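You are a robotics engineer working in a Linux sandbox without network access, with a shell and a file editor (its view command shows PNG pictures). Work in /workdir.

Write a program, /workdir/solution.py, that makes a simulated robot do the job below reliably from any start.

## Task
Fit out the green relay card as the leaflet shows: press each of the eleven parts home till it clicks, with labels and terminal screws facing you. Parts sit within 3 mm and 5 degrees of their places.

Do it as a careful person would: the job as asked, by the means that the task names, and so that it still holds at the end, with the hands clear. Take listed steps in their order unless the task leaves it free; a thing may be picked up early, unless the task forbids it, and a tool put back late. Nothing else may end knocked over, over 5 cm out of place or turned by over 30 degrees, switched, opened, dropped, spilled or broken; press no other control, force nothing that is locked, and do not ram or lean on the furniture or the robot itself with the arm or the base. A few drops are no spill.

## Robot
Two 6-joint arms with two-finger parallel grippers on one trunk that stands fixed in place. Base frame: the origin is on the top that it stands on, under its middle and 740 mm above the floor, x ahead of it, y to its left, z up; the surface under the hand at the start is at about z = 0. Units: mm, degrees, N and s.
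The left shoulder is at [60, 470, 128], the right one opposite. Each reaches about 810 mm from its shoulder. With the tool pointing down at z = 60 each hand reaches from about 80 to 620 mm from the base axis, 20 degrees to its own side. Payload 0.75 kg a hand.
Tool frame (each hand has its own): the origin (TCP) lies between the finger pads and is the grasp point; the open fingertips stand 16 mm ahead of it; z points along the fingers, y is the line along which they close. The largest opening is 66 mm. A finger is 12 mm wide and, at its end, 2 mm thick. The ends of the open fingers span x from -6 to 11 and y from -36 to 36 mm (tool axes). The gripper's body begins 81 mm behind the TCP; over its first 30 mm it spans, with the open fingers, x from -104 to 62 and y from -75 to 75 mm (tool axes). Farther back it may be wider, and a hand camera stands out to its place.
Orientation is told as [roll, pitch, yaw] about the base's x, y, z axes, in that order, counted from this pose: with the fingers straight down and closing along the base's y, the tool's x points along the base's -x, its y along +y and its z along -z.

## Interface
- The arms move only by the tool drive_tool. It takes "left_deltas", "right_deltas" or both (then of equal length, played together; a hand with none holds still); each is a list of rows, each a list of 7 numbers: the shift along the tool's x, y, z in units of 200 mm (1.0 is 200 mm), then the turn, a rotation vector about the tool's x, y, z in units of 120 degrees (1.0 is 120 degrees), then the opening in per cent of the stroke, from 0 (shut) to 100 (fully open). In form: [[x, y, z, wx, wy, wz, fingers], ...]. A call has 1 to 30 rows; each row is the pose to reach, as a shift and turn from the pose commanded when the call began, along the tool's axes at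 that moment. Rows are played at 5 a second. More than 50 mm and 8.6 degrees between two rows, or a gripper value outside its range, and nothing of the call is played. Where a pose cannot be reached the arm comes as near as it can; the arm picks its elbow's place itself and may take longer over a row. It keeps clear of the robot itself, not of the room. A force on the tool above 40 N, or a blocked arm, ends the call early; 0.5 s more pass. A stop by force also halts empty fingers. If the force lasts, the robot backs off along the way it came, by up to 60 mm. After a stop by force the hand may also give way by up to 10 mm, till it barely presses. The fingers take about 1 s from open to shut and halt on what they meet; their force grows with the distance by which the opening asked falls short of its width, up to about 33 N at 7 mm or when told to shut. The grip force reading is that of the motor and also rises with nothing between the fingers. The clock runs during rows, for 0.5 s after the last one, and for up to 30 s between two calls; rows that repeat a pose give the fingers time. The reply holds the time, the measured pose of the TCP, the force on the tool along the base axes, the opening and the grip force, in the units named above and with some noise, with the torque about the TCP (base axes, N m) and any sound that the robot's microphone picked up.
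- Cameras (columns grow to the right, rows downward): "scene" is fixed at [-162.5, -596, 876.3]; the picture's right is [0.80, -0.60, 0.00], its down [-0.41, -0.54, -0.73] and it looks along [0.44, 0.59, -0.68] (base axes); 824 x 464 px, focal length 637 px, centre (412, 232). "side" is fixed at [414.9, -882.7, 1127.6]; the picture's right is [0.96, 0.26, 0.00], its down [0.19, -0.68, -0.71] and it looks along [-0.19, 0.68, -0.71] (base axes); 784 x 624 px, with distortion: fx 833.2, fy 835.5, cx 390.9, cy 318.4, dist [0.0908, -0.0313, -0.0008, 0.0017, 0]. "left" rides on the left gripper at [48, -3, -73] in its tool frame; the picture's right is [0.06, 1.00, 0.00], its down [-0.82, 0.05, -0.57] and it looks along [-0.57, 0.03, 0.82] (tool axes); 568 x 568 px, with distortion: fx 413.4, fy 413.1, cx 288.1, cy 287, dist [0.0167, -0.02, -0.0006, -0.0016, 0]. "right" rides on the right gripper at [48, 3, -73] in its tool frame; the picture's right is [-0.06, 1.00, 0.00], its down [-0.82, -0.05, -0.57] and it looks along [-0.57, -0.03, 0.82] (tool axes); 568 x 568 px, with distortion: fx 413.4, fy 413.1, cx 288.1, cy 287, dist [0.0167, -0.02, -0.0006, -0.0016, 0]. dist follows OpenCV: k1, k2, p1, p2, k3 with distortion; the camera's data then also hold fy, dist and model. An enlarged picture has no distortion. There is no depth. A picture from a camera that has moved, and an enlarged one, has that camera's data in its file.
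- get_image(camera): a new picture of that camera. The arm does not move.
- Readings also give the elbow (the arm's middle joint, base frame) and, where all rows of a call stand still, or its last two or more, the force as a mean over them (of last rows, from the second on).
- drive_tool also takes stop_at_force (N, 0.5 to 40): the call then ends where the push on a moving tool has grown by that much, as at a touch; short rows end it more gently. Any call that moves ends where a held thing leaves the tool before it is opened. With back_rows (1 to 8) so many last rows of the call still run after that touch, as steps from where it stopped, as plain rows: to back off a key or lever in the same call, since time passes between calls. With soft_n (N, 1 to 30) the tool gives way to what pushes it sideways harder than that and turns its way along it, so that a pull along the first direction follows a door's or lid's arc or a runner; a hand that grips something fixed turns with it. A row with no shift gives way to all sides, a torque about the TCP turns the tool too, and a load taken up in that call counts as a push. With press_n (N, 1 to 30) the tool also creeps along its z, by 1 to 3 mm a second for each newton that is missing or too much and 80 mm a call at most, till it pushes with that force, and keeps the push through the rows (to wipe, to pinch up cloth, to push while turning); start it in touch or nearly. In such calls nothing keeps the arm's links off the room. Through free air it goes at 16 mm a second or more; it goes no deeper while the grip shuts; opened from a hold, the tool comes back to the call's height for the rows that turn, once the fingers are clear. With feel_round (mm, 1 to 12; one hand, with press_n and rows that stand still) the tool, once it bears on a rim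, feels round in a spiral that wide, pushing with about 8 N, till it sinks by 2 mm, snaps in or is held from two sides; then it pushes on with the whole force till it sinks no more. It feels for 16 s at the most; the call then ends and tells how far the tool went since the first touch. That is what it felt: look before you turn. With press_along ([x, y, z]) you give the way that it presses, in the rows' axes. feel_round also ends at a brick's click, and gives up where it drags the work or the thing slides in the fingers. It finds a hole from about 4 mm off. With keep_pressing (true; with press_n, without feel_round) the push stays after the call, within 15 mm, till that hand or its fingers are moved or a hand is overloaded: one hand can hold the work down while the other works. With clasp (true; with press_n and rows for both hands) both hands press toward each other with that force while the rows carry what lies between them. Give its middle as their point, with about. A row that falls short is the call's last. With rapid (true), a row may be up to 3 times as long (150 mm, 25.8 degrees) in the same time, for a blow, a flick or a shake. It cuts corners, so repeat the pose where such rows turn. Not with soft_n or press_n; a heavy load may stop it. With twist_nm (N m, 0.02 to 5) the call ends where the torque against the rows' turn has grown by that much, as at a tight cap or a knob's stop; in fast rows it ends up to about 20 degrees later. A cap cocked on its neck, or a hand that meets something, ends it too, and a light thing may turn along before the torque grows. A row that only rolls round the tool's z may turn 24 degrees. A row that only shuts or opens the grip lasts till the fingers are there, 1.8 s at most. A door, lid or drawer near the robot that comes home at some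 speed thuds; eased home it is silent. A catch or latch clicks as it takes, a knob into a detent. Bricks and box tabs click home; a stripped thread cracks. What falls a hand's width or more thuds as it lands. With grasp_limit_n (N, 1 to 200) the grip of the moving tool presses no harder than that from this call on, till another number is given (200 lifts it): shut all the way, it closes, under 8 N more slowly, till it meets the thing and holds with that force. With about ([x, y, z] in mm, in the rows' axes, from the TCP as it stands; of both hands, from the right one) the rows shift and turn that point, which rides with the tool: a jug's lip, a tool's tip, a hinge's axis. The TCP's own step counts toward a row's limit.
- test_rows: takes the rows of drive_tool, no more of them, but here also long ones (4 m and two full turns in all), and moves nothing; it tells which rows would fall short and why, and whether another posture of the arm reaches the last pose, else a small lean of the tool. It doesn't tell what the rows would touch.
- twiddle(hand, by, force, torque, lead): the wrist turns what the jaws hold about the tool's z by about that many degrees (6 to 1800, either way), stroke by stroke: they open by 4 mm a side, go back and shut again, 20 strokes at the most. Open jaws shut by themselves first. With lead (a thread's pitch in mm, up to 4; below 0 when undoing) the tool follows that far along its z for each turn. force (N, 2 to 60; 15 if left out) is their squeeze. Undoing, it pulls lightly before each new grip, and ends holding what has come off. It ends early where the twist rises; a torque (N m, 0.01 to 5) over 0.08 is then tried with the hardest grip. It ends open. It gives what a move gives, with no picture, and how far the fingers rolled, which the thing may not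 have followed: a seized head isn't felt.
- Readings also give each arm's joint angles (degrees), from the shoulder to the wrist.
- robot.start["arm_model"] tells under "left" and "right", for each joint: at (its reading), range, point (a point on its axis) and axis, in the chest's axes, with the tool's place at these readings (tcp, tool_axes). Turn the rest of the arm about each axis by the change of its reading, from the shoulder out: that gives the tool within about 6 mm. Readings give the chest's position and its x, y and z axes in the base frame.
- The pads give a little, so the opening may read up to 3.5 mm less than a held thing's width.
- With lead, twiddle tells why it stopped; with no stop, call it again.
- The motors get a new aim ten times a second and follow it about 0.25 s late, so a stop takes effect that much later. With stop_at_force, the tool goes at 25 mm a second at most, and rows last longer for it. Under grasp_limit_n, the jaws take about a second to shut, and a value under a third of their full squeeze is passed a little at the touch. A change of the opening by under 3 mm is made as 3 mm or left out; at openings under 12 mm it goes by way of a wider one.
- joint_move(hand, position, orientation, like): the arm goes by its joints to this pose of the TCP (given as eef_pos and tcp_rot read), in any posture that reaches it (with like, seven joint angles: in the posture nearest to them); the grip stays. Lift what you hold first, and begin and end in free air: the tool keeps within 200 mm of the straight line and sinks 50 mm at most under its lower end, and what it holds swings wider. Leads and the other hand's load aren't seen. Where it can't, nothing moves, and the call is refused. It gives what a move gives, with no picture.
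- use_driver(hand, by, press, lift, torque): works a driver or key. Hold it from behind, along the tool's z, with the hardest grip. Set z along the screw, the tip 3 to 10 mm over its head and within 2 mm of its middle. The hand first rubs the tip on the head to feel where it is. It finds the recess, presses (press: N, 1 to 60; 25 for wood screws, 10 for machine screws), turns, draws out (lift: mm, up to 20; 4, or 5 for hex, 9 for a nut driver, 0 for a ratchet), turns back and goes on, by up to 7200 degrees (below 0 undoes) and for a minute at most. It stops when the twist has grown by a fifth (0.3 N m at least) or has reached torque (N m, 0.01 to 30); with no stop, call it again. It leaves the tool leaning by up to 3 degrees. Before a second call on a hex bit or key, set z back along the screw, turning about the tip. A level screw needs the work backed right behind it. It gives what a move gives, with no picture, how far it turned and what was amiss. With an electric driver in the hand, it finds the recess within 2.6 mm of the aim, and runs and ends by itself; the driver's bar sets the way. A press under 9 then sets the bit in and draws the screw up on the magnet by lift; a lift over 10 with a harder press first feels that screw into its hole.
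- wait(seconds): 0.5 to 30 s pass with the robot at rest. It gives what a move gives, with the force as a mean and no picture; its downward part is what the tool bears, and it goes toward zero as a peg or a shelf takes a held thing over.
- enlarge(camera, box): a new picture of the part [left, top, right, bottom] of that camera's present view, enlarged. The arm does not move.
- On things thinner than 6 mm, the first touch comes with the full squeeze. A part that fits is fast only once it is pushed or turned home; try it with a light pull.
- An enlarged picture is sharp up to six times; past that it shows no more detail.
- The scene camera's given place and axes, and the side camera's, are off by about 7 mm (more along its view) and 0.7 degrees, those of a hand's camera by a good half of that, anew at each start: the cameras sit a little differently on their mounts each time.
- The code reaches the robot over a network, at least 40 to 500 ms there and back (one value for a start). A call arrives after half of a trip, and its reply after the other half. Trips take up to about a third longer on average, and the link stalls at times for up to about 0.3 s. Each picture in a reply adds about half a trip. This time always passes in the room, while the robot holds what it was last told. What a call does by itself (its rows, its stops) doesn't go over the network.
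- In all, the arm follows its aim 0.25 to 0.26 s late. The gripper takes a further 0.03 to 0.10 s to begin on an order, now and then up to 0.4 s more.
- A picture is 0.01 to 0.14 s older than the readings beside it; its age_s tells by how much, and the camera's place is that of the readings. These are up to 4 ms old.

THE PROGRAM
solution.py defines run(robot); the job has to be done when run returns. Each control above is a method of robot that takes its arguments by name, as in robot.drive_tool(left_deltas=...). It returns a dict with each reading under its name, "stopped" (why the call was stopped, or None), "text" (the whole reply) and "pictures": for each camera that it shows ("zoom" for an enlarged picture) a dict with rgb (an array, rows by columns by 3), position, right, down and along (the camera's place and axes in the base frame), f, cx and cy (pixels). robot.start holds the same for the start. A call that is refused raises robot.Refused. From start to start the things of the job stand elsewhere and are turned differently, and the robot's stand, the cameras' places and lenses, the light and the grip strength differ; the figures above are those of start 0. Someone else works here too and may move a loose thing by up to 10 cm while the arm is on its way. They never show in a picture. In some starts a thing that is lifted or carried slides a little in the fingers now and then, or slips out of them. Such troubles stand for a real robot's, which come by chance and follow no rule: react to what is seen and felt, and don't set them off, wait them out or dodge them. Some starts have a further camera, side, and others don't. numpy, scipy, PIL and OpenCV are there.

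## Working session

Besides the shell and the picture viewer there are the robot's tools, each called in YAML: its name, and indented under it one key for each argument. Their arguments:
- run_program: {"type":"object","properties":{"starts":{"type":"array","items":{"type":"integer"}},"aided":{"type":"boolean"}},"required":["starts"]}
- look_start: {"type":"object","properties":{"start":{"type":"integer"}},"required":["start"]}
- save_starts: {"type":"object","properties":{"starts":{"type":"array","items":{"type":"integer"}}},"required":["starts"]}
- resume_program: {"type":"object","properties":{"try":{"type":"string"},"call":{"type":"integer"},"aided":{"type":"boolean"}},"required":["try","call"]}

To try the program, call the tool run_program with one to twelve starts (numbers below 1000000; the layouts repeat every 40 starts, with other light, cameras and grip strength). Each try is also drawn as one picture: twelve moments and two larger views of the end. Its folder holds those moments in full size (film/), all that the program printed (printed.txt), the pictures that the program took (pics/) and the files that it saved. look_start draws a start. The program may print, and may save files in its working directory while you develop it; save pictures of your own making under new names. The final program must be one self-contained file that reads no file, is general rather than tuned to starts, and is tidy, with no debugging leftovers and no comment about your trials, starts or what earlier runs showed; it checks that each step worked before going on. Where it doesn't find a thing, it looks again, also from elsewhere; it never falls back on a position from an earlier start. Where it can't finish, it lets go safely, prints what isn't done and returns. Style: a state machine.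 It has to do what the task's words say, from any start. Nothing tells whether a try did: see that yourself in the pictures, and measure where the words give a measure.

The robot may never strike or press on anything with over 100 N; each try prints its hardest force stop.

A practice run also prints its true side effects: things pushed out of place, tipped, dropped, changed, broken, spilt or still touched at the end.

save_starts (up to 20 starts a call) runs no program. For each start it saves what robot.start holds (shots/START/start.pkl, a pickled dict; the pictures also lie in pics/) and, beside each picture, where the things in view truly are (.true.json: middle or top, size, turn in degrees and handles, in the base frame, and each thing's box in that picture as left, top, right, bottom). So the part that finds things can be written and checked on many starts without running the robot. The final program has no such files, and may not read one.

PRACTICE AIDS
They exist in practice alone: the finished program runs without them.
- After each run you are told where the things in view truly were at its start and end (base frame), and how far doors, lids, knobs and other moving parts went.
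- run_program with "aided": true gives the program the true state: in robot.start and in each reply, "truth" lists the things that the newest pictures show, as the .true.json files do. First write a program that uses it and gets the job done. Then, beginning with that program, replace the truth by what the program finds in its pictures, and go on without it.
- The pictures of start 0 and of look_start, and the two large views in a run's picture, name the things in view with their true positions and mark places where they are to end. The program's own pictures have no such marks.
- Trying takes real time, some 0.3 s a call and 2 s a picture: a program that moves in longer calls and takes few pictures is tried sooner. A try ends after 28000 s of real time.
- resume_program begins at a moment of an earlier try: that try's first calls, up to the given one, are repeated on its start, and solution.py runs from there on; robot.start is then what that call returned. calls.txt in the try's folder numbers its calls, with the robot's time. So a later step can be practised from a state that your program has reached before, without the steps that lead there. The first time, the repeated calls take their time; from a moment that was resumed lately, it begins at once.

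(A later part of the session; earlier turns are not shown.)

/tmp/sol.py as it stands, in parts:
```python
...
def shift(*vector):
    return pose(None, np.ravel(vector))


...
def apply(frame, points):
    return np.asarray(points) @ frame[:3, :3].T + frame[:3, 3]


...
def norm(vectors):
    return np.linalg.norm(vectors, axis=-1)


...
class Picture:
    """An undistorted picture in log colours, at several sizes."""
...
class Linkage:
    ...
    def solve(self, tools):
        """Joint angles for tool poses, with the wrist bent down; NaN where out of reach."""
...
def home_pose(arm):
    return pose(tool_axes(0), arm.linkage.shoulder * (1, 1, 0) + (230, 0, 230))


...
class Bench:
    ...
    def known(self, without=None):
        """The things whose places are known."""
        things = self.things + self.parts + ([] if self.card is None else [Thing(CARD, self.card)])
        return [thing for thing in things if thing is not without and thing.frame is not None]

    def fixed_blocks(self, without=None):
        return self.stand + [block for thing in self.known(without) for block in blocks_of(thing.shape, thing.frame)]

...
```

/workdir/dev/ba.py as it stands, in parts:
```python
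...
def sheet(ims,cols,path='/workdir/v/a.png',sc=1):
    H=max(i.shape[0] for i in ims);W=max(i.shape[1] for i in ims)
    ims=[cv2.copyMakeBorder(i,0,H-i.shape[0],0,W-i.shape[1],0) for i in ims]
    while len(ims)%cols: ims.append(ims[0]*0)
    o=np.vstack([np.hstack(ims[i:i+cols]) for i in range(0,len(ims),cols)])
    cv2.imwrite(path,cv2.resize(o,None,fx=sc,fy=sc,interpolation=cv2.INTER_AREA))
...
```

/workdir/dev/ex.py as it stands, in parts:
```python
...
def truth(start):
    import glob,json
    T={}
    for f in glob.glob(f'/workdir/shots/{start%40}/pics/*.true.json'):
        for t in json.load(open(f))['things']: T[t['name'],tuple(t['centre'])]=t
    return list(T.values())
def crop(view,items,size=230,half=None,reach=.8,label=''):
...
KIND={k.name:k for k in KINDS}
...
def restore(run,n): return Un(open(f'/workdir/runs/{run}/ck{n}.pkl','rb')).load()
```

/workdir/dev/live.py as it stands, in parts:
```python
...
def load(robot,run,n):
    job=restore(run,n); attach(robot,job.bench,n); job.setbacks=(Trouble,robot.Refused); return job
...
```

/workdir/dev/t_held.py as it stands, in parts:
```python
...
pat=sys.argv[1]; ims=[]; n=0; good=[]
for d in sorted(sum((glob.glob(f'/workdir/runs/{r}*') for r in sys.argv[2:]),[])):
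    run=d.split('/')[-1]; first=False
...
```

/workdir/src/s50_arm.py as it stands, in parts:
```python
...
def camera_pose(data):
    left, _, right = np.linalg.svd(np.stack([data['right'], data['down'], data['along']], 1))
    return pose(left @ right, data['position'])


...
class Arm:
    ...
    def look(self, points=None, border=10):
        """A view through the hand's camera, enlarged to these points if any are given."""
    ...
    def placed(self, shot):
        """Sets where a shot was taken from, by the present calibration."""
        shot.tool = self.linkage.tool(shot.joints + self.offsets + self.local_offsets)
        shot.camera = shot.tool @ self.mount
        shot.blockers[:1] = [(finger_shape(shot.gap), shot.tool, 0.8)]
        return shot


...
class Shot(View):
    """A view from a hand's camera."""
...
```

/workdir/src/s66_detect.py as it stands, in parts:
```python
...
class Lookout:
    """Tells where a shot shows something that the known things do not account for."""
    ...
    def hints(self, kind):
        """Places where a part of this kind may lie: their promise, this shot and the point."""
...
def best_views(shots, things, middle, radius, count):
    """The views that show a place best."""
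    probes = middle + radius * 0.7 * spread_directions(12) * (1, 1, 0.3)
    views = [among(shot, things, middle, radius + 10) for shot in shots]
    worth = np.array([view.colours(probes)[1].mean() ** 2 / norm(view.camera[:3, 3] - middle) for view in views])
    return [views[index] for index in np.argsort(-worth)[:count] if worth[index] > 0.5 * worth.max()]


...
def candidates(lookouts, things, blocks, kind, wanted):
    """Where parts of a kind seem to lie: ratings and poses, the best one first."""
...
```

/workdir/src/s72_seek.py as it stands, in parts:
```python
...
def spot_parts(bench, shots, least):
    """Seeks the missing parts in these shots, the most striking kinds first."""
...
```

View /workdir/v/a.png

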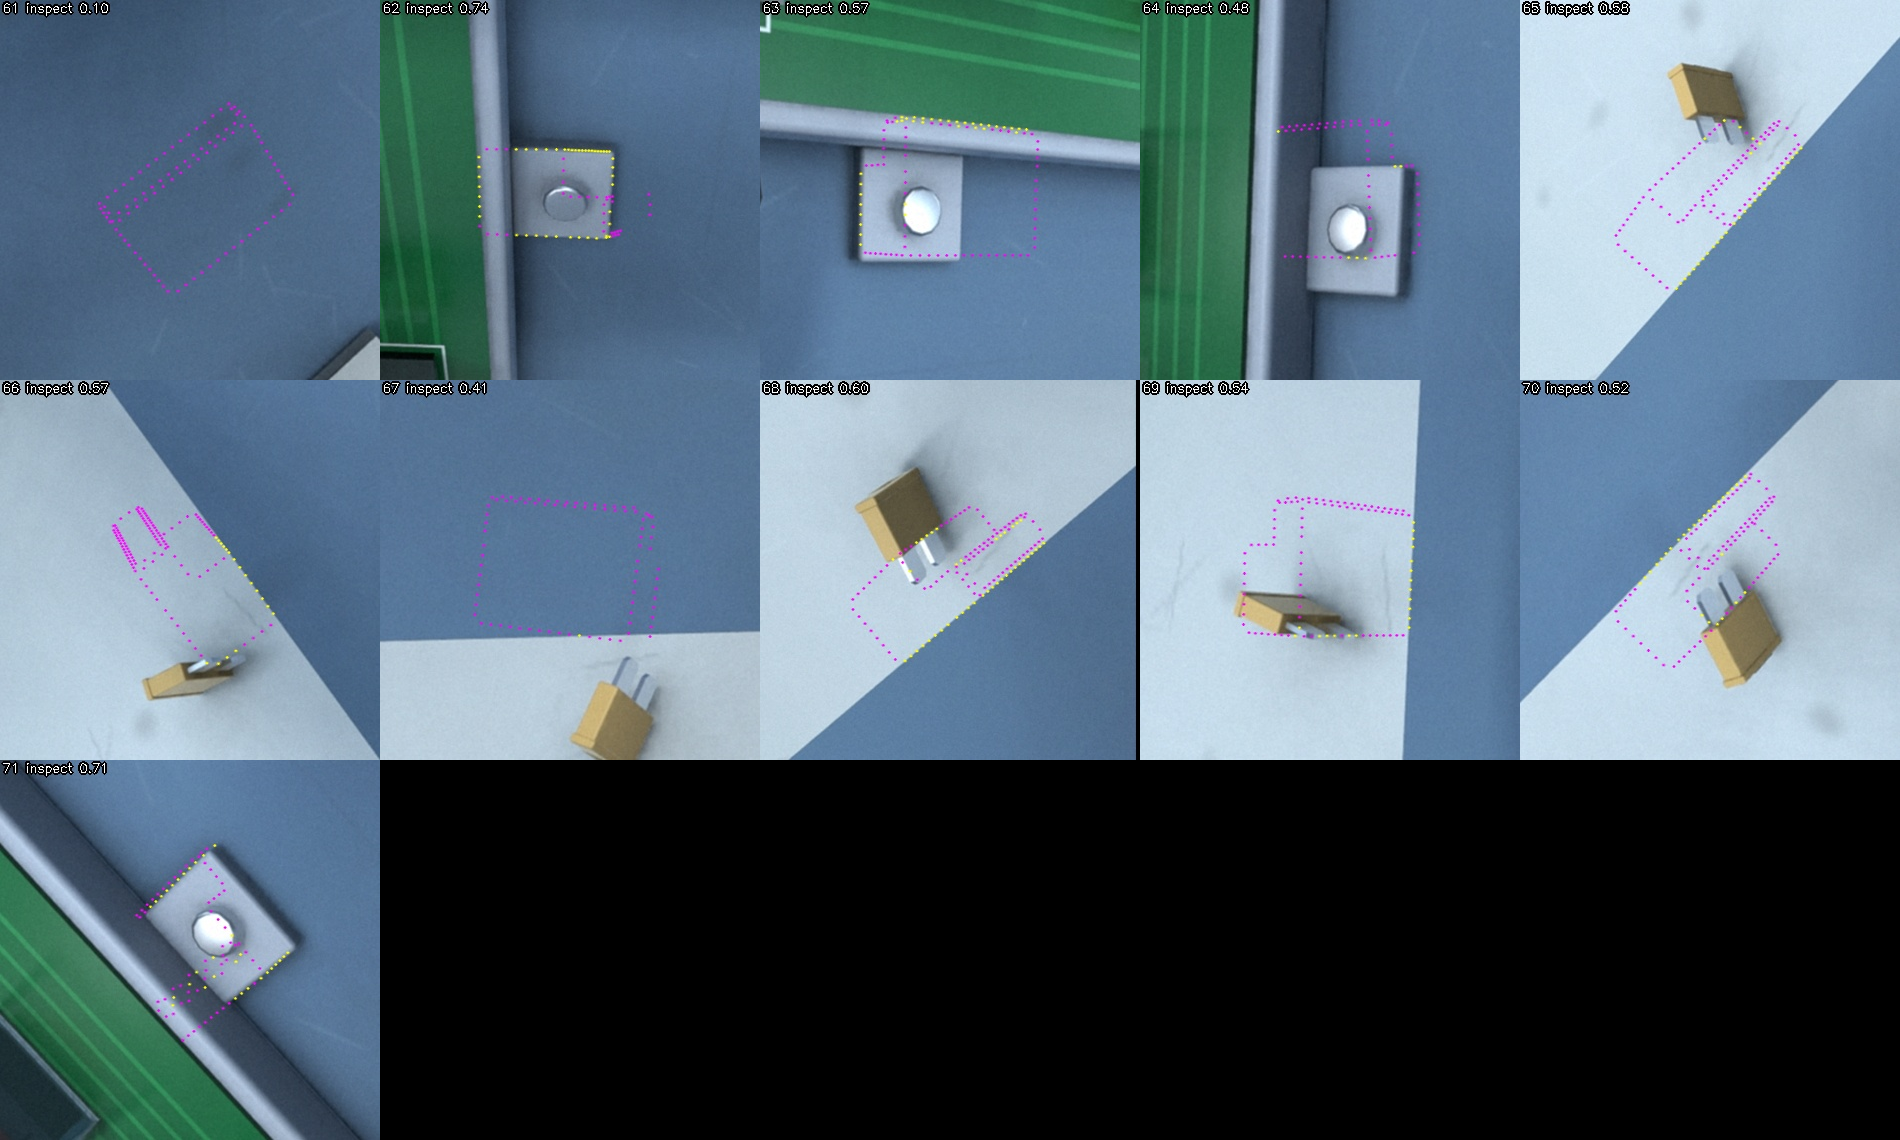

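```bash
cd /workdir; cat src/s30_vision.py
```

```text
from s10_shape import *


# ---------------------------------------------------------------- pictures and edge fitting

DARK_FLOOR = 14.0
LOG_PALETTE = np.log(np.array(list(PALETTE.values()) + [(90, 90, 90)], np.float32) + DARK_FLOOR)
BRIGHTNESS = LOG_PALETTE.mean(1)
HUE = LOG_PALETTE - BRIGHTNESS[:, None]


def likeness(pixels, colour, light=1.0):
    """How well log-colour pixels (0 to 1) suit a palette colour on a face lit that well."""
    bright = pixels.mean(-1)
    hue, wanted = pixels - bright[..., None], HUE[colour]
    depth = dot(wanted, wanted)
    share = np.clip(dot(hue, wanted) / (depth + 1e-6), 0.5, 1.4)
    miss = dot(hue, hue) - 2 * share * dot(hue, wanted) + share ** 2 * depth
    excess = bright - BRIGHTNESS[colour]
    black = colour == COLOUR['black']
    lowest = np.where(black, -9, -1.25 + 0.6 * np.clip(light, 0, 1))
    beyond = np.maximum(np.maximum(excess - 0.45, lowest - excess), 0)
    spread = 0.075 + 0.1 * black + 0.12 * np.sqrt(depth) + 0.2 * np.maximum(4.1 - bright, 0)
    return np.exp(-miss / (2 * spread ** 2) - (beyond / 0.25) ** 2 / 2)


class Picture:
    """An undistorted picture in log colours, at several sizes."""

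    def __init__(self, data, balance=(1, 1, 1)):
        self.f, self.centre = data['f'], np.array([data['cx'], data['cy']]) - 0.5
        rgb = data['rgb']
        if 'dist' in data:
            lens = np.array([[self.f, 0, self.centre[0]], [0, data['fy'], self.centre[1]], [0, 0, 1]])
            square = lens.copy()
            square[1, 1] = self.f
            maps = cv2.initUndistortRectifyMap(lens, np.array(data['dist']), None, square, rgb.shape[1::-1], cv2.CV_32F)
            rgb = cv2.remap(rgb, *maps, cv2.INTER_CUBIC, borderMode=cv2.BORDER_REPLICATE)
        self.rgb, self.size = rgb, np.array(rgb.shape[1::-1])
        self.set_balance(balance)

    def set_balance(self, balance):
        self.balance, self._blurred = np.array(balance, np.float32), {}

    def blurred(self, step):
        """The picture smoothed for sampling every step pixels."""
        level = max(0, round(2 * np.log2(step)))
        if level not in self._blurred:
            self._blurred[level] = cv2.GaussianBlur(self.rgb * self.balance, (0, 0), 0.3 + 0.4 * 2 ** (level / 2))
        return self._blurred[level]

    def pixels(self, points):
        return self.centre + self.f * points[..., :2] / np.maximum(points[..., 2:], 1e-3)

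    def holds(self, points, margin=4):
        at = self.pixels(points)
        return ((at > margin) & (at < self.size - 1 - margin)).all(-1)

    def sample(self, at, step):
        flat = at.reshape(-1, at.shape[-2], 2).astype(np.float32)
        values = cv2.remap(self.blurred(step), flat, None, cv2.INTER_LINEAR, borderMode=cv2.BORDER_REPLICATE)
        return values.reshape(*at.shape[:-1], 3)


@dataclass
class View:
    """Pictures from one camera pose, with the things (shape, pose, margin) that hide others."""
    camera: np.ndarray
    pictures: list
    blockers: list = field(default_factory=list)

    def unhidden(self, points):
        """Which base-frame points have no blocker in front of them."""
        free = np.ones(len(points), bool)
        for shape, frame, margin in self.blockers:
            back = inv(frame)
            eye = apply(back, self.camera[:3, 3])
            sight = apply(back, points) - eye
            free &= shape.cast(eye, unit(sight), margin, False)[0] > norm(sight)
        return free

    def outline(self, shape, frame, spacing):
        outline = shape.outline(apply(inv(frame), self.camera[:3, 3]), frame[2, :3], spacing)
        seen = apply(inv(self.camera) @ frame, outline.points)
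        outline = outline.only(np.any([picture.holds(seen) for picture in self.pictures], 0))
        return outline.only(self.unhidden(apply(frame, outline.points)))

    def colours(self, points, step=2):
        """The log colours in which base-frame points show, and which of them do show."""
        picture, seen = self.pictures[0], apply(inv(self.camera), points)
        shown = picture.holds(seen)
        shown[shown] = self.unhidden(points[shown])
        return np.log(picture.sample(picture.pixels(seen), step) + DARK_FLOOR), shown

    def colour_match(self, shape, frame, colour=None):
        """How well (0 to 1) a shape has the colours that the picture shows, with none of colour left over."""
        eye = apply(inv(frame), self.camera[:3, 3])
        across = np.linalg.svd([shape.middle - eye])[2][1:]
        steps = np.linspace(-1.2, 1.2, 36) * shape.radius
        grid = shape.middle + np.stack(np.meshgrid(steps, steps), -1).reshape(-1, 2) @ across
        rays = unit(grid - eye)
        distance, hit, normal = shape.cast(eye, rays)
        grid[hit >= 0] = eye + rays[hit >= 0] * distance[hit >= 0, None]
        pixels, shown = self.colours(apply(frame, grid), 1)
        inside = shown & (hit >= 0)
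        suits = likeness(pixels, shape.colours[hit], normal @ frame[2, :3] / 2)
        left_over = 0
        if colour:
            beside = cv2.dilate((hit >= 0).reshape(36, 36).astype(np.uint8), np.ones((3, 3))).ravel() == 0
            left_over = (likeness(pixels, COLOUR[colour], 0.3)[beside] > 0.7).sum()
        return suits @ inside / (inside.sum() + min(left_over, inside.sum()) + 1)


def edge_scores(profiles, outline, half_widths):
    """For colour profiles across edge points: the edge strength and its merit at each step."""
    logs = np.log(profiles + DARK_FLOOR)
    change = (profiles[:, 3:-1] - profiles[:, 1:-3]) / (0.5 * (profiles[:, 4:] + profiles[:, :-4]) + DARK_FLOOR)
    strength, lighter = np.sqrt(dot(change, change) / 3), change.mean(-1)
    sharpness = norm(profiles[:, 3:-1] - profiles[:, 1:-3])
    inside, outside = outline.inside[:, None], outline.outside[:, None]
    glossy = (COLOUR['board'], COLOUR['steel'], UNKNOWN)
    suits_in = likeness(logs[:, :-4], inside, outline.light_inside[:, None])
    suits_in = np.where(np.isin(inside, glossy), 0.5 + 0.5 * suits_in, suits_in)
    darker = np.clip((logs[:, 4:] - logs[:, :-4]).max(-1) / 0.6, 0, 0.9)
    suits_in = np.maximum(suits_in, darker * (inside == COLOUR['black']) * ~np.isin(outside, glossy))
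    suits_out = np.where(np.isin(outside, glossy),
                         1 - 0.5 * likeness(logs[:, 4:], inside, 0.0),
                         likeness(logs[:, 4:], outside, outline.light_outside[:, None]))
    merit = strength / (strength + 0.08) * (0.1 + 0.9 * suits_in) * (0.2 + 0.8 * suits_out)
    shade = np.where(outline.inside == outline.outside, outline.light_outside - outline.light_inside, 0)
    shade = shade + 2.0 * (outline.inside == COLOUR['black']) - 2.0 * (outline.outside == COLOUR['black'])
    merit *= np.where(lighter * np.where(np.abs(shade) > 0.6, shade, 0)[:, None] < 0, 0.4, 1)

    lines = np.flatnonzero(outline.width > 0)
    if len(lines):
        steps = np.arange(strength.shape[1], dtype=np.float32)
        rows = np.repeat(np.arange(len(lines), dtype=np.float32)[:, None], len(steps), 1)
        half = np.maximum(half_widths[lines, None], 1.1).astype(np.float32)
        slope = np.dstack([lighter[lines], (profiles[lines, 3:-1] - profiles[lines, 1:-3]).mean(-1)]).astype(np.float32)
        rise = np.maximum(cv2.remap(slope, steps - half, rows, cv2.INTER_LINEAR), 0)
        fall = np.maximum(-cv2.remap(slope, steps + half, rows, cv2.INTER_LINEAR), 0)
        sharpness[lines] = (np.sqrt(rise[..., 1]) + np.sqrt(fall[..., 1])) ** 2
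        flanks = rise[..., 0] / (rise[..., 0] + 0.06) + fall[..., 0] / (fall[..., 0] + 0.06)
        merit[lines] = 0.55 * flanks * (0.5 + 0.5 * likeness(logs[lines, 2:-2], COLOUR['white'], 0.0))
    return sharpness, merit


def find_edges(view, frame, outline, reach):
    """Seeks each edge point within reach mm.

    Gives the planes (normals, through the camera) that the edges were seen in, their merit
    and how many mm one search step was.
    """
    to_camera = inv(view.camera) @ frame
    points = apply(to_camera, outline.points)
    planes, merits, grains = np.zeros_like(points), np.zeros(len(points)), np.ones(len(points))
    left = np.ones(len(points), bool)
    for picture in sorted(view.pictures, key=lambda p: -p.f):
        chosen = np.flatnonzero(left & picture.holds(points))
        if not len(chosen):
            continue
        left[chosen] = False
        part, seen = outline.only(chosen), points[chosen]
        at, scale = picture.pixels(seen), picture.f / seen[:, 2]
        along = unit(picture.pixels(seen + 0.1 * part.along @ to_camera[:3, :3].T) - at)
        across = along[:, ::-1] * (1, -1)
        across *= np.sign(dot(across, picture.pixels(seen + 0.1 * part.outward @ to_camera[:3, :3].T) - at))[:, None]
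        span = reach * np.median(scale)
        step = max(1.0, span / 9)
        half_widths = part.width * scale / step / 2
        count = int(max(2.0, span / step) + half_widths.max()) + 2
        offsets = np.arange(-count - 2, count + 3) * step
        grid = (at[:, None, None] + (np.array([-1.5, 0, 1.5]) * step)[:, None, None] * along[:, None, None]
                + offsets[:, None] * across[:, None, None])
        sharpness, merit = edge_scores(picture.sample(grid, step).mean(1), part, half_widths)
        peaks = (sharpness[:, 1:-1] >= sharpness[:, :-2]) & (sharpness[:, 1:-1] > sharpness[:, 2:])
        nearness = np.exp(-0.5 * (offsets[3:-3] / max(span, 2.0)) ** 2)
        best, rows = (merit[:, 1:-1] * peaks * nearness).argmax(1) + 1, np.arange(len(chosen))
        before, top, after = (sharpness[rows, best + k] for k in (-1, 0, 1))
        fine = np.clip(0.5 * (after - before) / np.maximum(2 * top - before - after, 1e-6), -0.5, 0.5)
        found = at + (offsets[best + 2] + fine * step)[:, None] * across
        planes[chosen] = unit(np.c_[across, -dot(across, found - picture.centre) / picture.f])
        merits[chosen], grains[chosen] = merit[rows, best] * peaks[rows, best - 1], step / scale
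    return planes @ view.camera[:3, :3].T, merits, grains


@dataclass
class Fit:
    """A shape's pose as found in a view."""
    frame: np.ndarray
    quality: float = 0.0
    support: float = 0.0
    information: np.ndarray = None


def belief(shifts, turns, axes=None):
    """The weight matrix for a pose that is known within these spreads along these axes."""
    axes = np.kron(np.eye(2), np.eye(3) if axes is None else axes)
    return axes @ np.diag(np.r_[np.broadcast_to(shifts, 3), np.broadcast_to(turns, 3)] ** -2.0) @ axes.T


def fit_shape(views, shape, frame, reaches, spacing, prior, expected=None):
    """Moves a shape's pose till its edges lie on those of the pictures."""
    expected = frame if expected is None else expected
    result = Fit(frame, information=prior)
    for reach in reaches:
        found = []
        for view in views:
            outline = view.outline(shape, frame, max(spacing, 0.7 * reach))
            planes, merits, grains = find_edges(view, frame, outline, reach)
            found.append((outline.points, planes, planes @ view.camera[:3, 3], merits, grains, outline.crease))
        points, planes, levels, merits, grains, crease = (np.concatenate(column) for column in zip(*found))
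        if len(points) < 8:
            return Fit(frame, information=prior)
        noise = np.hypot(0.6 * grains, 0.08) * np.where(crease, 2, 1)
        trust = np.clip((merits - 0.08) / 0.4, 0, 1) ** 2 / noise ** 2 * min(1, max(spacing, 0.7 * reach) / 6)
        for shrink in (1.0, 0.7, 0.5, 0.35, 0.35):
            arms = points @ frame[:3, :3].T
            errors = dot(planes, arms + frame[:3, 3]) - levels
            weights = trust / (1 + (errors / np.maximum(shrink * reach, 0.7 * grains)) ** 2) ** 2
            slopes = np.c_[planes, np.cross(arms, planes)]
            information = (slopes.T * weights) @ slopes + prior
            pull = slopes.T @ (weights * errors) + prior @ difference(frame, expected)
            frame = nudge(frame, -np.linalg.solve(information, pull))
        errors = dot(planes, apply(frame, points)) - levels
        agree = np.clip(merits / 0.45, 0, 1) * np.exp(-0.5 * (errors / np.hypot(0.6 * grains, 0.25)) ** 2)
        worth = np.where(crease, 0.4, 1)
        result = Fit(frame, agree @ worth / worth.sum(), agree @ worth * max(spacing, 0.7 * reach), information)
    return result


class Window:
    """A part of a picture at a given grain (mm a pixel), for sliding outlines over it."""

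    DIRECTIONS = 16

    def __init__(self, view, picture, middle, half, grain):
        self.view, self.grain = view, grain
        sight = middle - view.camera[:3, 3]
        ahead = unit(sight)
        right = unit(np.cross(view.camera[:3, 1], ahead))
        self.camera = pose(np.c_[right, np.cross(ahead, right), ahead], view.camera[:3, 3])
        self.f, self.half = norm(sight) / grain, int(half / grain)
        steps = np.arange(-self.half, self.half + 1)
        points = self.rays(np.stack(np.meshgrid(steps, steps), -1) + self.half) * norm(sight) + self.camera[:3, 3]
        seen = apply(inv(view.camera), points)
        self.rgb = picture.sample(picture.pixels(seen), max(1.0, picture.f / self.f))
        self.logs = np.log(self.rgb + DARK_FLOOR)
        coarse = points[::4, ::4]
        free = view.unhidden(coarse.reshape(-1, 3)).reshape(coarse.shape[:2])
        self.valid = picture.holds(seen, 1) & free.repeat(4, 0).repeat(4, 1)[:len(steps), :len(steps)]
        self._maps = {}

    def rays(self, pixels):
        """Base-frame directions through these pixels."""
        flat = (pixels - self.half) / self.f
        return unit(np.concatenate([flat, np.ones_like(flat[..., :1])], -1)) @ self.camera[:3, :3].T

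    def pixels(self, points):
        seen = apply(inv(self.camera), points)
        return self.half + self.f * seen[..., :2] / seen[..., 2:]

    def map(self, colour, direction):
        """How well each pixel suits a colour (direction -1), its edge, or a bright line (colour -1)."""
        if (colour, direction) not in self._maps:
            if direction < 0:
                values, unseen = likeness(self.logs, colour, 0.3), 0.3
            else:
                values, unseen = self.edge_map(colour, direction), 0.15
            self._maps[colour, direction] = np.where(self.valid, values, unseen).astype(np.float32)
        return self._maps[colour, direction]

    def edge_map(self, colour, direction):
        angle = direction * 2 * np.pi / self.DIRECTIONS
        outward = np.array([np.cos(angle), np.sin(angle)])

        def beside(image, offset):
            return cv2.warpAffine(image, np.c_[np.eye(2), -offset], image.shape[1::-1], borderMode=cv2.BORDER_REPLICATE)

        key = 'slope', direction % (self.DIRECTIONS // 2)
        if key not in self._maps:
            across, along = (norm(beside(self.logs, way) - beside(self.logs, -way))
                             for way in (outward, outward[::-1] * (1, -1)))
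            self._maps[key] = np.maximum(across - 1.2 * along, 0) / (across + 0.14)
        if colour < 0:
            bright = self.logs.mean(-1)
            ridge = np.maximum(bright - np.maximum(beside(bright, 1.7 * outward), beside(bright, -1.7 * outward)), 0)
            values = np.maximum(ridge / (ridge + 0.04), 0.6 * self._maps[key])
        else:
            suits = self.map(colour, -1)
            if colour == COLOUR['black']:
                strongest = self.logs.max(-1)
                suits = np.maximum(0.7 * suits, np.clip((cv2.dilate(strongest, np.ones((5, 5))) - strongest) / 0.5, 0, 0.9))
            values = (self._maps[key] * (0.15 + 0.85 * beside(suits, -1.5 * outward))
                      * (1 - 0.4 * beside(suits, 1.5 * outward)))
        return cv2.GaussianBlur(cv2.dilate(values, np.ones((3, 3))), (0, 0), 0.7)

    def surface(self, shape, frame, count=11):
        """A grid of pixels over the shape, and the colour that each should show."""
        at = self.pixels(apply(frame, shape.corners))
        axes = np.linspace(at.min(0), at.max(0), count + 2)[1:-1]
        grid = np.stack(np.meshgrid(*axes.T), -1).reshape(-1, 2)
        hit = shape.cast(apply(inv(frame), self.camera[:3, 3]), self.rays(grid) @ frame[:3, :3])[1]
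        return grid[hit >= 0], shape.colours[hit[hit >= 0]]

    def slide(self, pixels, colours, directions, weights, span):
        """The weighted mean of the maps under these pixels, for every shift up to span."""
        size = 2 * span + 1
        corners = np.clip(np.round(pixels).astype(int) - span, 0, 2 * self.half + 1 - size)
        total = np.zeros((size, size), np.float32)
        for (u, v), colour, direction, weight in zip(corners.tolist(), colours.tolist(), directions.tolist(),
                                                     weights.tolist()):
            cv2.scaleAdd(self.map(colour, direction)[v:v + size, u:u + size], weight, total, total)
        return total / max(weights.sum(), 1)

    def scores(self, shape, frame, radius):
        """How well the shape suits the picture at every shift up to radius mm."""
        span = int(radius / self.grain)
        outline = shape.outline(apply(inv(frame), self.camera[:3, 3]), frame[2, :3], 3 * self.grain)
        at = self.pixels(apply(frame, outline.points))
        outward = unit(self.pixels(apply(frame, outline.points + 0.1 * outline.outward)) - at)
        directions = np.round(np.arctan2(outward[:, 1], outward[:, 0]) / (2 * np.pi) * self.DIRECTIONS).astype(int)
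        edges = self.slide(at, np.where(outline.width > 0, -1, outline.inside), directions % self.DIRECTIONS,
                           np.where(outline.crease, 0.4, 1.0), span)
        grid, colours = self.surface(shape, frame)
        if not len(grid):
            return edges
        return 0.7 * edges + 0.3 * self.slide(grid, colours, np.full(len(grid), -1), np.ones(len(grid)), span)

    def match(self, shape, frame, radius):
        """The best score within radius mm, and the pose, shifted level, that has it."""
        scores = self.scores(shape, frame, radius)
        _, best, _, place = cv2.minMaxLoc(scores)
        return best, self.shifted(shape, frame, np.array(place) - len(scores) // 2)

    def shifted(self, shape, frame, offset):
        middle, eye = apply(frame, shape.middle), self.camera[:3, 3]
        ray = self.rays(self.pixels(middle) + offset)
        return shift(eye + ray * (middle[2] - eye[2]) / ray[2] - middle) @ frame
```

```bash
cd /workdir/dev; ls; ls ../runs/*/survey.pkl | wc -l; ls ../runs/*/survey.pkl | tr '\n' ' '; grep -l "spot_parts\|candidates" *.py
```

```text
__pycache__
_e.py
an1.py
an2.py
an3.py
an4.py
an5.py
an6.py
an7.py
ba.py
ba_card.py
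ba_finger.py
ba_parts.py
base0.py
base1.py
build.py
cache
cal0.pkl
card.pkl
ed.py
ex.py
hover1.pkl
ins.sh
lg.sh
live.py
ov.py
pano.py
pl.sh
self.pkl
sol_built.py
t_b.py
t_ck.py
t_dbg.py
t_det.py
t_furn.py
t_held.py
t_m.py
t_mosaic.py
t_mount.py
t_odd.py
t_plan.py
t_refit.py
t_sag.py
t_self.py
t_self2.py
t_sheet.py
t_show.py
tile.py
tr.sh
tri.py
xs.py
15
../runs/013_start0/survey.pkl ../runs/013_start1/survey.pkl ../runs/013_start34/survey.pkl ../runs/014_start0/survey.pkl ../runs/014_start34/survey.pkl ../runs/015_start1/survey.pkl ../runs/015_start13/survey.pkl ../runs/015_start16/survey.pkl ../runs/015_start19/survey.pkl ../runs/015_start22/survey.pkl ../runs/015_start26/survey.pkl ../runs/015_start30/survey.pkl ../runs/015_start37/survey.pkl ../runs/015_start39/survey.pkl ../runs/015_start8/survey.pkl ex.py
sol_built.py
t_det.py
```

```bash
cd /workdir/dev; cat t_det.py; for d in ../runs/029* ../runs/030*; do echo "$d $(grep -E 'spotted' $d/log.txt | head -11 | awk '$2==first||NR==1{first=$2; for(i=4;i<=NF;i++) if($i ~ /^0\./){printf "%s:%s ",substr($4,1,3),$i; break}}')"; done
```

```text
from ex import *
for st in map(int,sys.argv[1:]):
    b,shots=survey(st); t0=time.time(); T=truth(st)
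    things=[Thing(CARD,b.card),find_box(shots,HOLDER,'black'),find_box(shots,TRAY,'red')]+find_leaflets(shots,b.card)
    L=[Lookout(s,things) for s in shots]; o=[]; parts=[]; nf=len(things)
    for least,tries in((.7,4),(.6,8),(.45,16)):
      o.append('|')
      for kind in sorted(KINDS,key=lambda k:(k.colour is None,'cover' in k.name)):
        n=len(kind.seats)-sum(p[0]==kind.name for p in parts)
        if not n: continue
        tr=np.array([t['centre'] for t in T if kind.name in t['name']]); tl=np.array([t['tilt'] for t in T if kind.name in t['name']]); got=[]
        for r,F in candidates(L,things,b.stand+[rod((60,y,0),(60,y,22),110) for y in(470,-470)]+[k for t in things for k in blocks_of(t.shape,t.frame)]+[Block(t.frame@shift(t.shape.middle),(t.shape.high-t.shape.low)/2) for t in things[nf:]],kind,tries):
            g=Thing(kind.shape,F)
            if any(norm(g.middle-h.middle)<25 for h in got): continue
            d=norm(tr-g.middle); ok=d.min()<15; dt=abs(np.arccos(F[2,2])/DEG-tl[d.argmin()])
            if len(got)==n: o[-1]+=f"({r:.2f}{'TRUE' if ok else ''})"; break
            if r<least: break
            got.append(g); parts.append((kind.name,F,r)); o.append(f"{kind.name[:4].strip()}{r:.2f}{'' if ok else 'WRONG'}{f'T{dt:.0f}' if 12<dt else ''} ".replace('0.','.'))
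        for g in got:
            things.append(g)
            for l in L: l.blank(g,3)
    print(st,nf,len(parts),round(time.time()-t0),''.join(o),flush=True)
    pickle.dump(([t.frame for t in things[:nf]],parts),open(f'/tmp/det{st}.pkl','wb'))
../runs/029_start0 pro:0.72 tim:0.79 rel:0.83 rel:0.77 rel:0.60 gre:0.80 ora:0.73 red:0.76 bei:0.74 gre:0.80 fus:0.88 
../runs/029_start15 pro:0.79 tim:0.86 rel:0.77 rel:0.72 rel:0.53 gre:0.81 ora:0.75 red:0.80 bei:0.90 gre:0.82 fus:0.85 
../runs/029_start3 pro:0.74 tim:0.73 rel:0.84 rel:0.73 rel:0.65 gre:0.80 ora:0.72 red:0.47 bei:0.65 gre:0.85 fus:0.74 
../runs/029_start4 pro:0.76 tim:0.77 rel:0.82 rel:0.75 rel:0.60 gre:0.66 ora:0.81 red:0.75 bei:0.55 gre:0.68 fus:0.95 
../runs/030_start41 pro:0.71 tim:0.76 rel:0.80 rel:0.80 rel:0.47 gre:0.58 ora:0.68 red:0.73 bei:0.80 gre:0.88 fus:0.96 
../runs/030_start48 pro:0.77 tim:0.81 rel:0.79 rel:0.70 rel:0.64 gre:0.65 ora:0.78 red:0.78 bei:0.78 gre:0.82 fus:0.79 
../runs/030_start55 pro:0.74 tim:0.78 rel:0.81 rel:0.77 rel:0.68 gre:0.80 ora:0.69 red:0.71 bei:0.82 gre:0.74 fus:0.72 
../runs/030_start56 pro:0.74 tim:0.67 rel:0.69 rel:0.68 rel:0.55 gre:0.66 ora:0.73 red:0.77 bei:0.70 gre:0.77 fus:0.77 
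../runs/030_start59 pro:0.73 tim:0.73 rel:0.78 rel:0.73 rel:0.70 gre:0.72 ora:0.71 red:0.69 bei:0.68 gre:0.79 fus:0.80 
../runs/030_start66 pro:0.52 tim:0.69 rel:0.70 rel:0.69 rel:0.68 gre:0.51 ora:0.68 red:0.77 bei:0.77 gre:0.76 fus:0.79 
../runs/030_start70 pro:0.73 tim:0.70 rel:0.77 rel:0.69 rel:0.67 gre:0.76 ora:0.53 red:0.67 bei:0.49 gre:0.69 fus:0.64 
../runs/030_start74 tim:0.71 rel:0.74 rel:0.65 rel:0.64 gre:0.67 ora:0.74 red:0.64 bei:0.70 gre:0.76 fus:0.79 
```

```bash
cd /workdir/dev; cat >> live.py <<'E'
def survey_of(run):
    """bench after the survey and its shots"""
    d=f'/workdir/runs/{run}'; n=sorted(int(re.findall(r'ck(\d+)',c)[0]) for c in glob.glob(d+'/ck*.pkl'))[1]
    b=restore(run,n).bench; shots=[]
    calls=[int(l.split()[0]) for l in open(d+'/calls.txt') if 'enlarge' in l]
    files=dict(zip(calls,sorted(glob.glob(d+'/pics/*_zoom.png'),key=lambda f:int(f.split('/')[-1].split('_')[0]))))
    for l in open(d+'/looks.txt'):
        c=int(l.split()[0]); info=json.loads(l.split(' ',1)[1])
        if c>n: break
        a=getattr(b,info['side']); f=files[c]; data=json.load(open(f.replace('.png','.json'))); data['rgb']=cv2.imread(f)[:,:,::-1].copy()
        a.local_offsets=np.zeros(6); a.read_joints=np.array(info['joints']) if 'joints' in info else a.linkage.solve(camera_pose(data)@inv(a.told_mount))
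        a.other.read_joints=a.other.linkage.solve(home_pose(a.other))
        a.look=lambda *x: a.placed(Shot(None,[Picture(data,a.balance)],arm=a,joints=a.read_joints,gap=66))
        shots.append(b.look(a)); del a.look
    for p in b.parts: p.frame=None
    return b,shots
E
cat > t_det.py <<'E'
from live import *
import s72_seek
devlog.ON[0]=False
for d in sorted(sum((glob.glob(f'/workdir/runs/{r}*') for r in sys.argv[1:]),[])):
    run=d.split('/')[-1]; b,shots=survey_of(run); T=truth(int(run.split('start')[1])); o=[]; t0=time.time()
    def note(tag,name,r,F):
        e=norm(np.array([t['centre'] for t in T if name in t['name']])-apply(F,KIND[name].shape.middle)).min()
        o.append(f"{name[:4].strip()}{r:.2f}{'' if e<18 else 'WRONG'}".replace('0.','.'))
    s72_seek.DEV=note
    spot_parts(b,shots,.45); print(run,len(o),round(time.time()-t0),*o,flush=True)
E
cat > t_b.py <<'E'
from live import *
import s66_detect
devlog.ON[0]=False
run=sys.argv[1]; k=KIND[sys.argv[2]]
b,shots=survey_of(run); L=[Lookout(s,b.known()) for s in shots]
T=np.array([t['centre'] for t in truth(int(run.split('start')[1])) if k.name in t['name']][0])
for v,s,p in sorted((h for l in L for h in l.hints(k)),key=lambda h:-h[0])[:20]: print(round(v,3),[i for i,x in enumerate(shots) if x is s],p.round(),'TRUE'*(norm(p-T)<40))
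C=candidates(L,b.known(),b.fixed_blocks(),k,1)
for r,F in C: print(round(r,2),F[:3,3].round())
ims=[crop(v,[(k.shape,shift(T-k.shape.middle))],300) for v in best_views(shots,b.known(),T,k.shape.radius,4)]
for r,F in C:
    if norm(F[:3,3]-T)<40: ims+=[crop(v,[(k.shape,F)],300,label=f'{r:.2f}') for v in best_views(shots,b.known(),T,k.shape.radius,3)]
ba.sheet(ims,5,sc=1)
E
python t_b.py 030_start74 "processor module"
```

```text
Traceback (most recent call last):
  File "/workdir/dev/t_b.py", line 7, in <module>
    for v,s,p in sorted((h for l in L for h in l.hints(k)),key=lambda h:-h[0])[:20]: print(round(v,3),[i for i,x in enumerate(shots) if x is s],p.round(),'TRUE'*(norm(p-T)<40))
                                                                                                                                                          ~~~~~~^^~~~~~~~~~~~~~
TypeError: can't multiply sequence by non-int of type 'numpy.bool'
```

View /workdir/v/a.png

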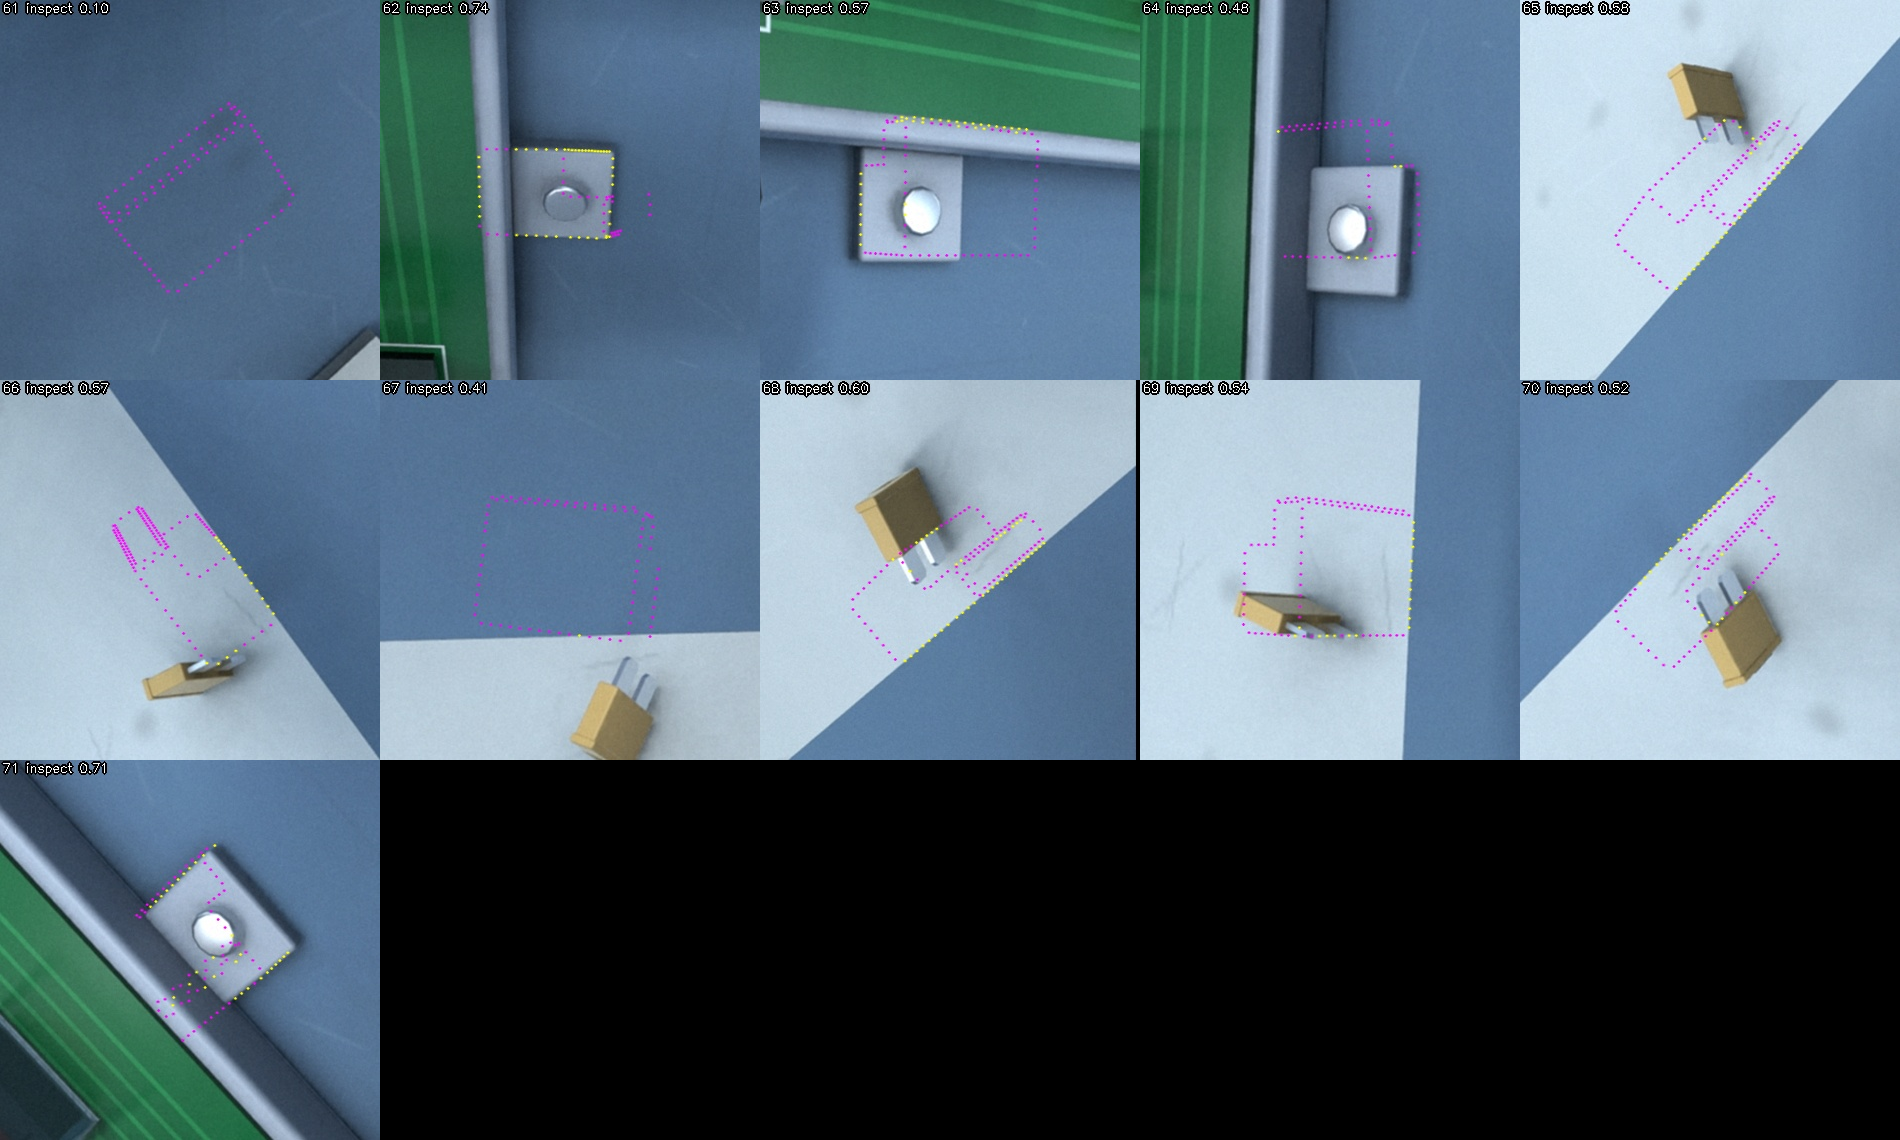

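```bash
cd /workdir/dev; sed -i "s/'TRUE'\*(norm(p-T)<40)/'TRUE'*int(norm(p-T)<40),end=' ; '/; s/print(round(r,2),F\[:3,3\].round())/print(round(r,2),F[:3,3].round(),end=' ; ')/" t_b.py; python t_b.py 030_start74 "processor module"
```

```text
0.242 [0] [355. 292.  10.] TRUE ; 0.131 [4] [371. 335.  10.] TRUE ; 0.12 [6] [254. 357.  10.]  ; 0.115 [4] [358. 290.  10.] TRUE ; 0.104 [0] [346. 199.  10.]  ; 0.103 [3] [366.  61.  10.]  ; 0.092 [1] [235. 215.  10.]  ; 0.09 [10] [350. 291.  10.] TRUE ; 0.09 [0] [367.  68.  10.]  ; 0.087 [9] [349. -54.  10.]  ; 0.086 [10] [164. -56.  10.]  ; 0.086 [9] [368.   4.  10.]  ; 0.086 [1] [161. 196.  10.]  ; 0.086 [8] [341. 292.  10.] TRUE ; 0.084 [14] [ 223. -184.   10.]  ; 0.083 [8] [226. 332.  10.]  ; 0.082 [13] [ 135. -231.   10.]  ; 0.08 [14] [ 236. -240.   10.]  ; 0.079 [10] [140. -99.  10.]  ; 0.079 [11] [352. -57.  10.]  ; 0.43 [350. 348.  26.] ; 0.4 [ 226. -157.   26.] ; 0.38 [386.  57.  24.] ; 0.37 [352. -39.  28.] ; 0.37 [348. 313.  -0.] ; 0.36 [321. 194.  11.] ; 0.36 [228. 316.  12.] ; 0.35 [ 137. -107.   12.] ; 0.35 [148. 175.  28.] ; 0.34 [ 258. -254.   26.] ; 0.34 [241. 212.   9.] ; 0.33 [ 144. -238.   11.] ; 0.32 [230. 377.  18.] ; 0.31 [360.  39.  12.] ; 0.24 [190. -64.  19.] ; 
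```

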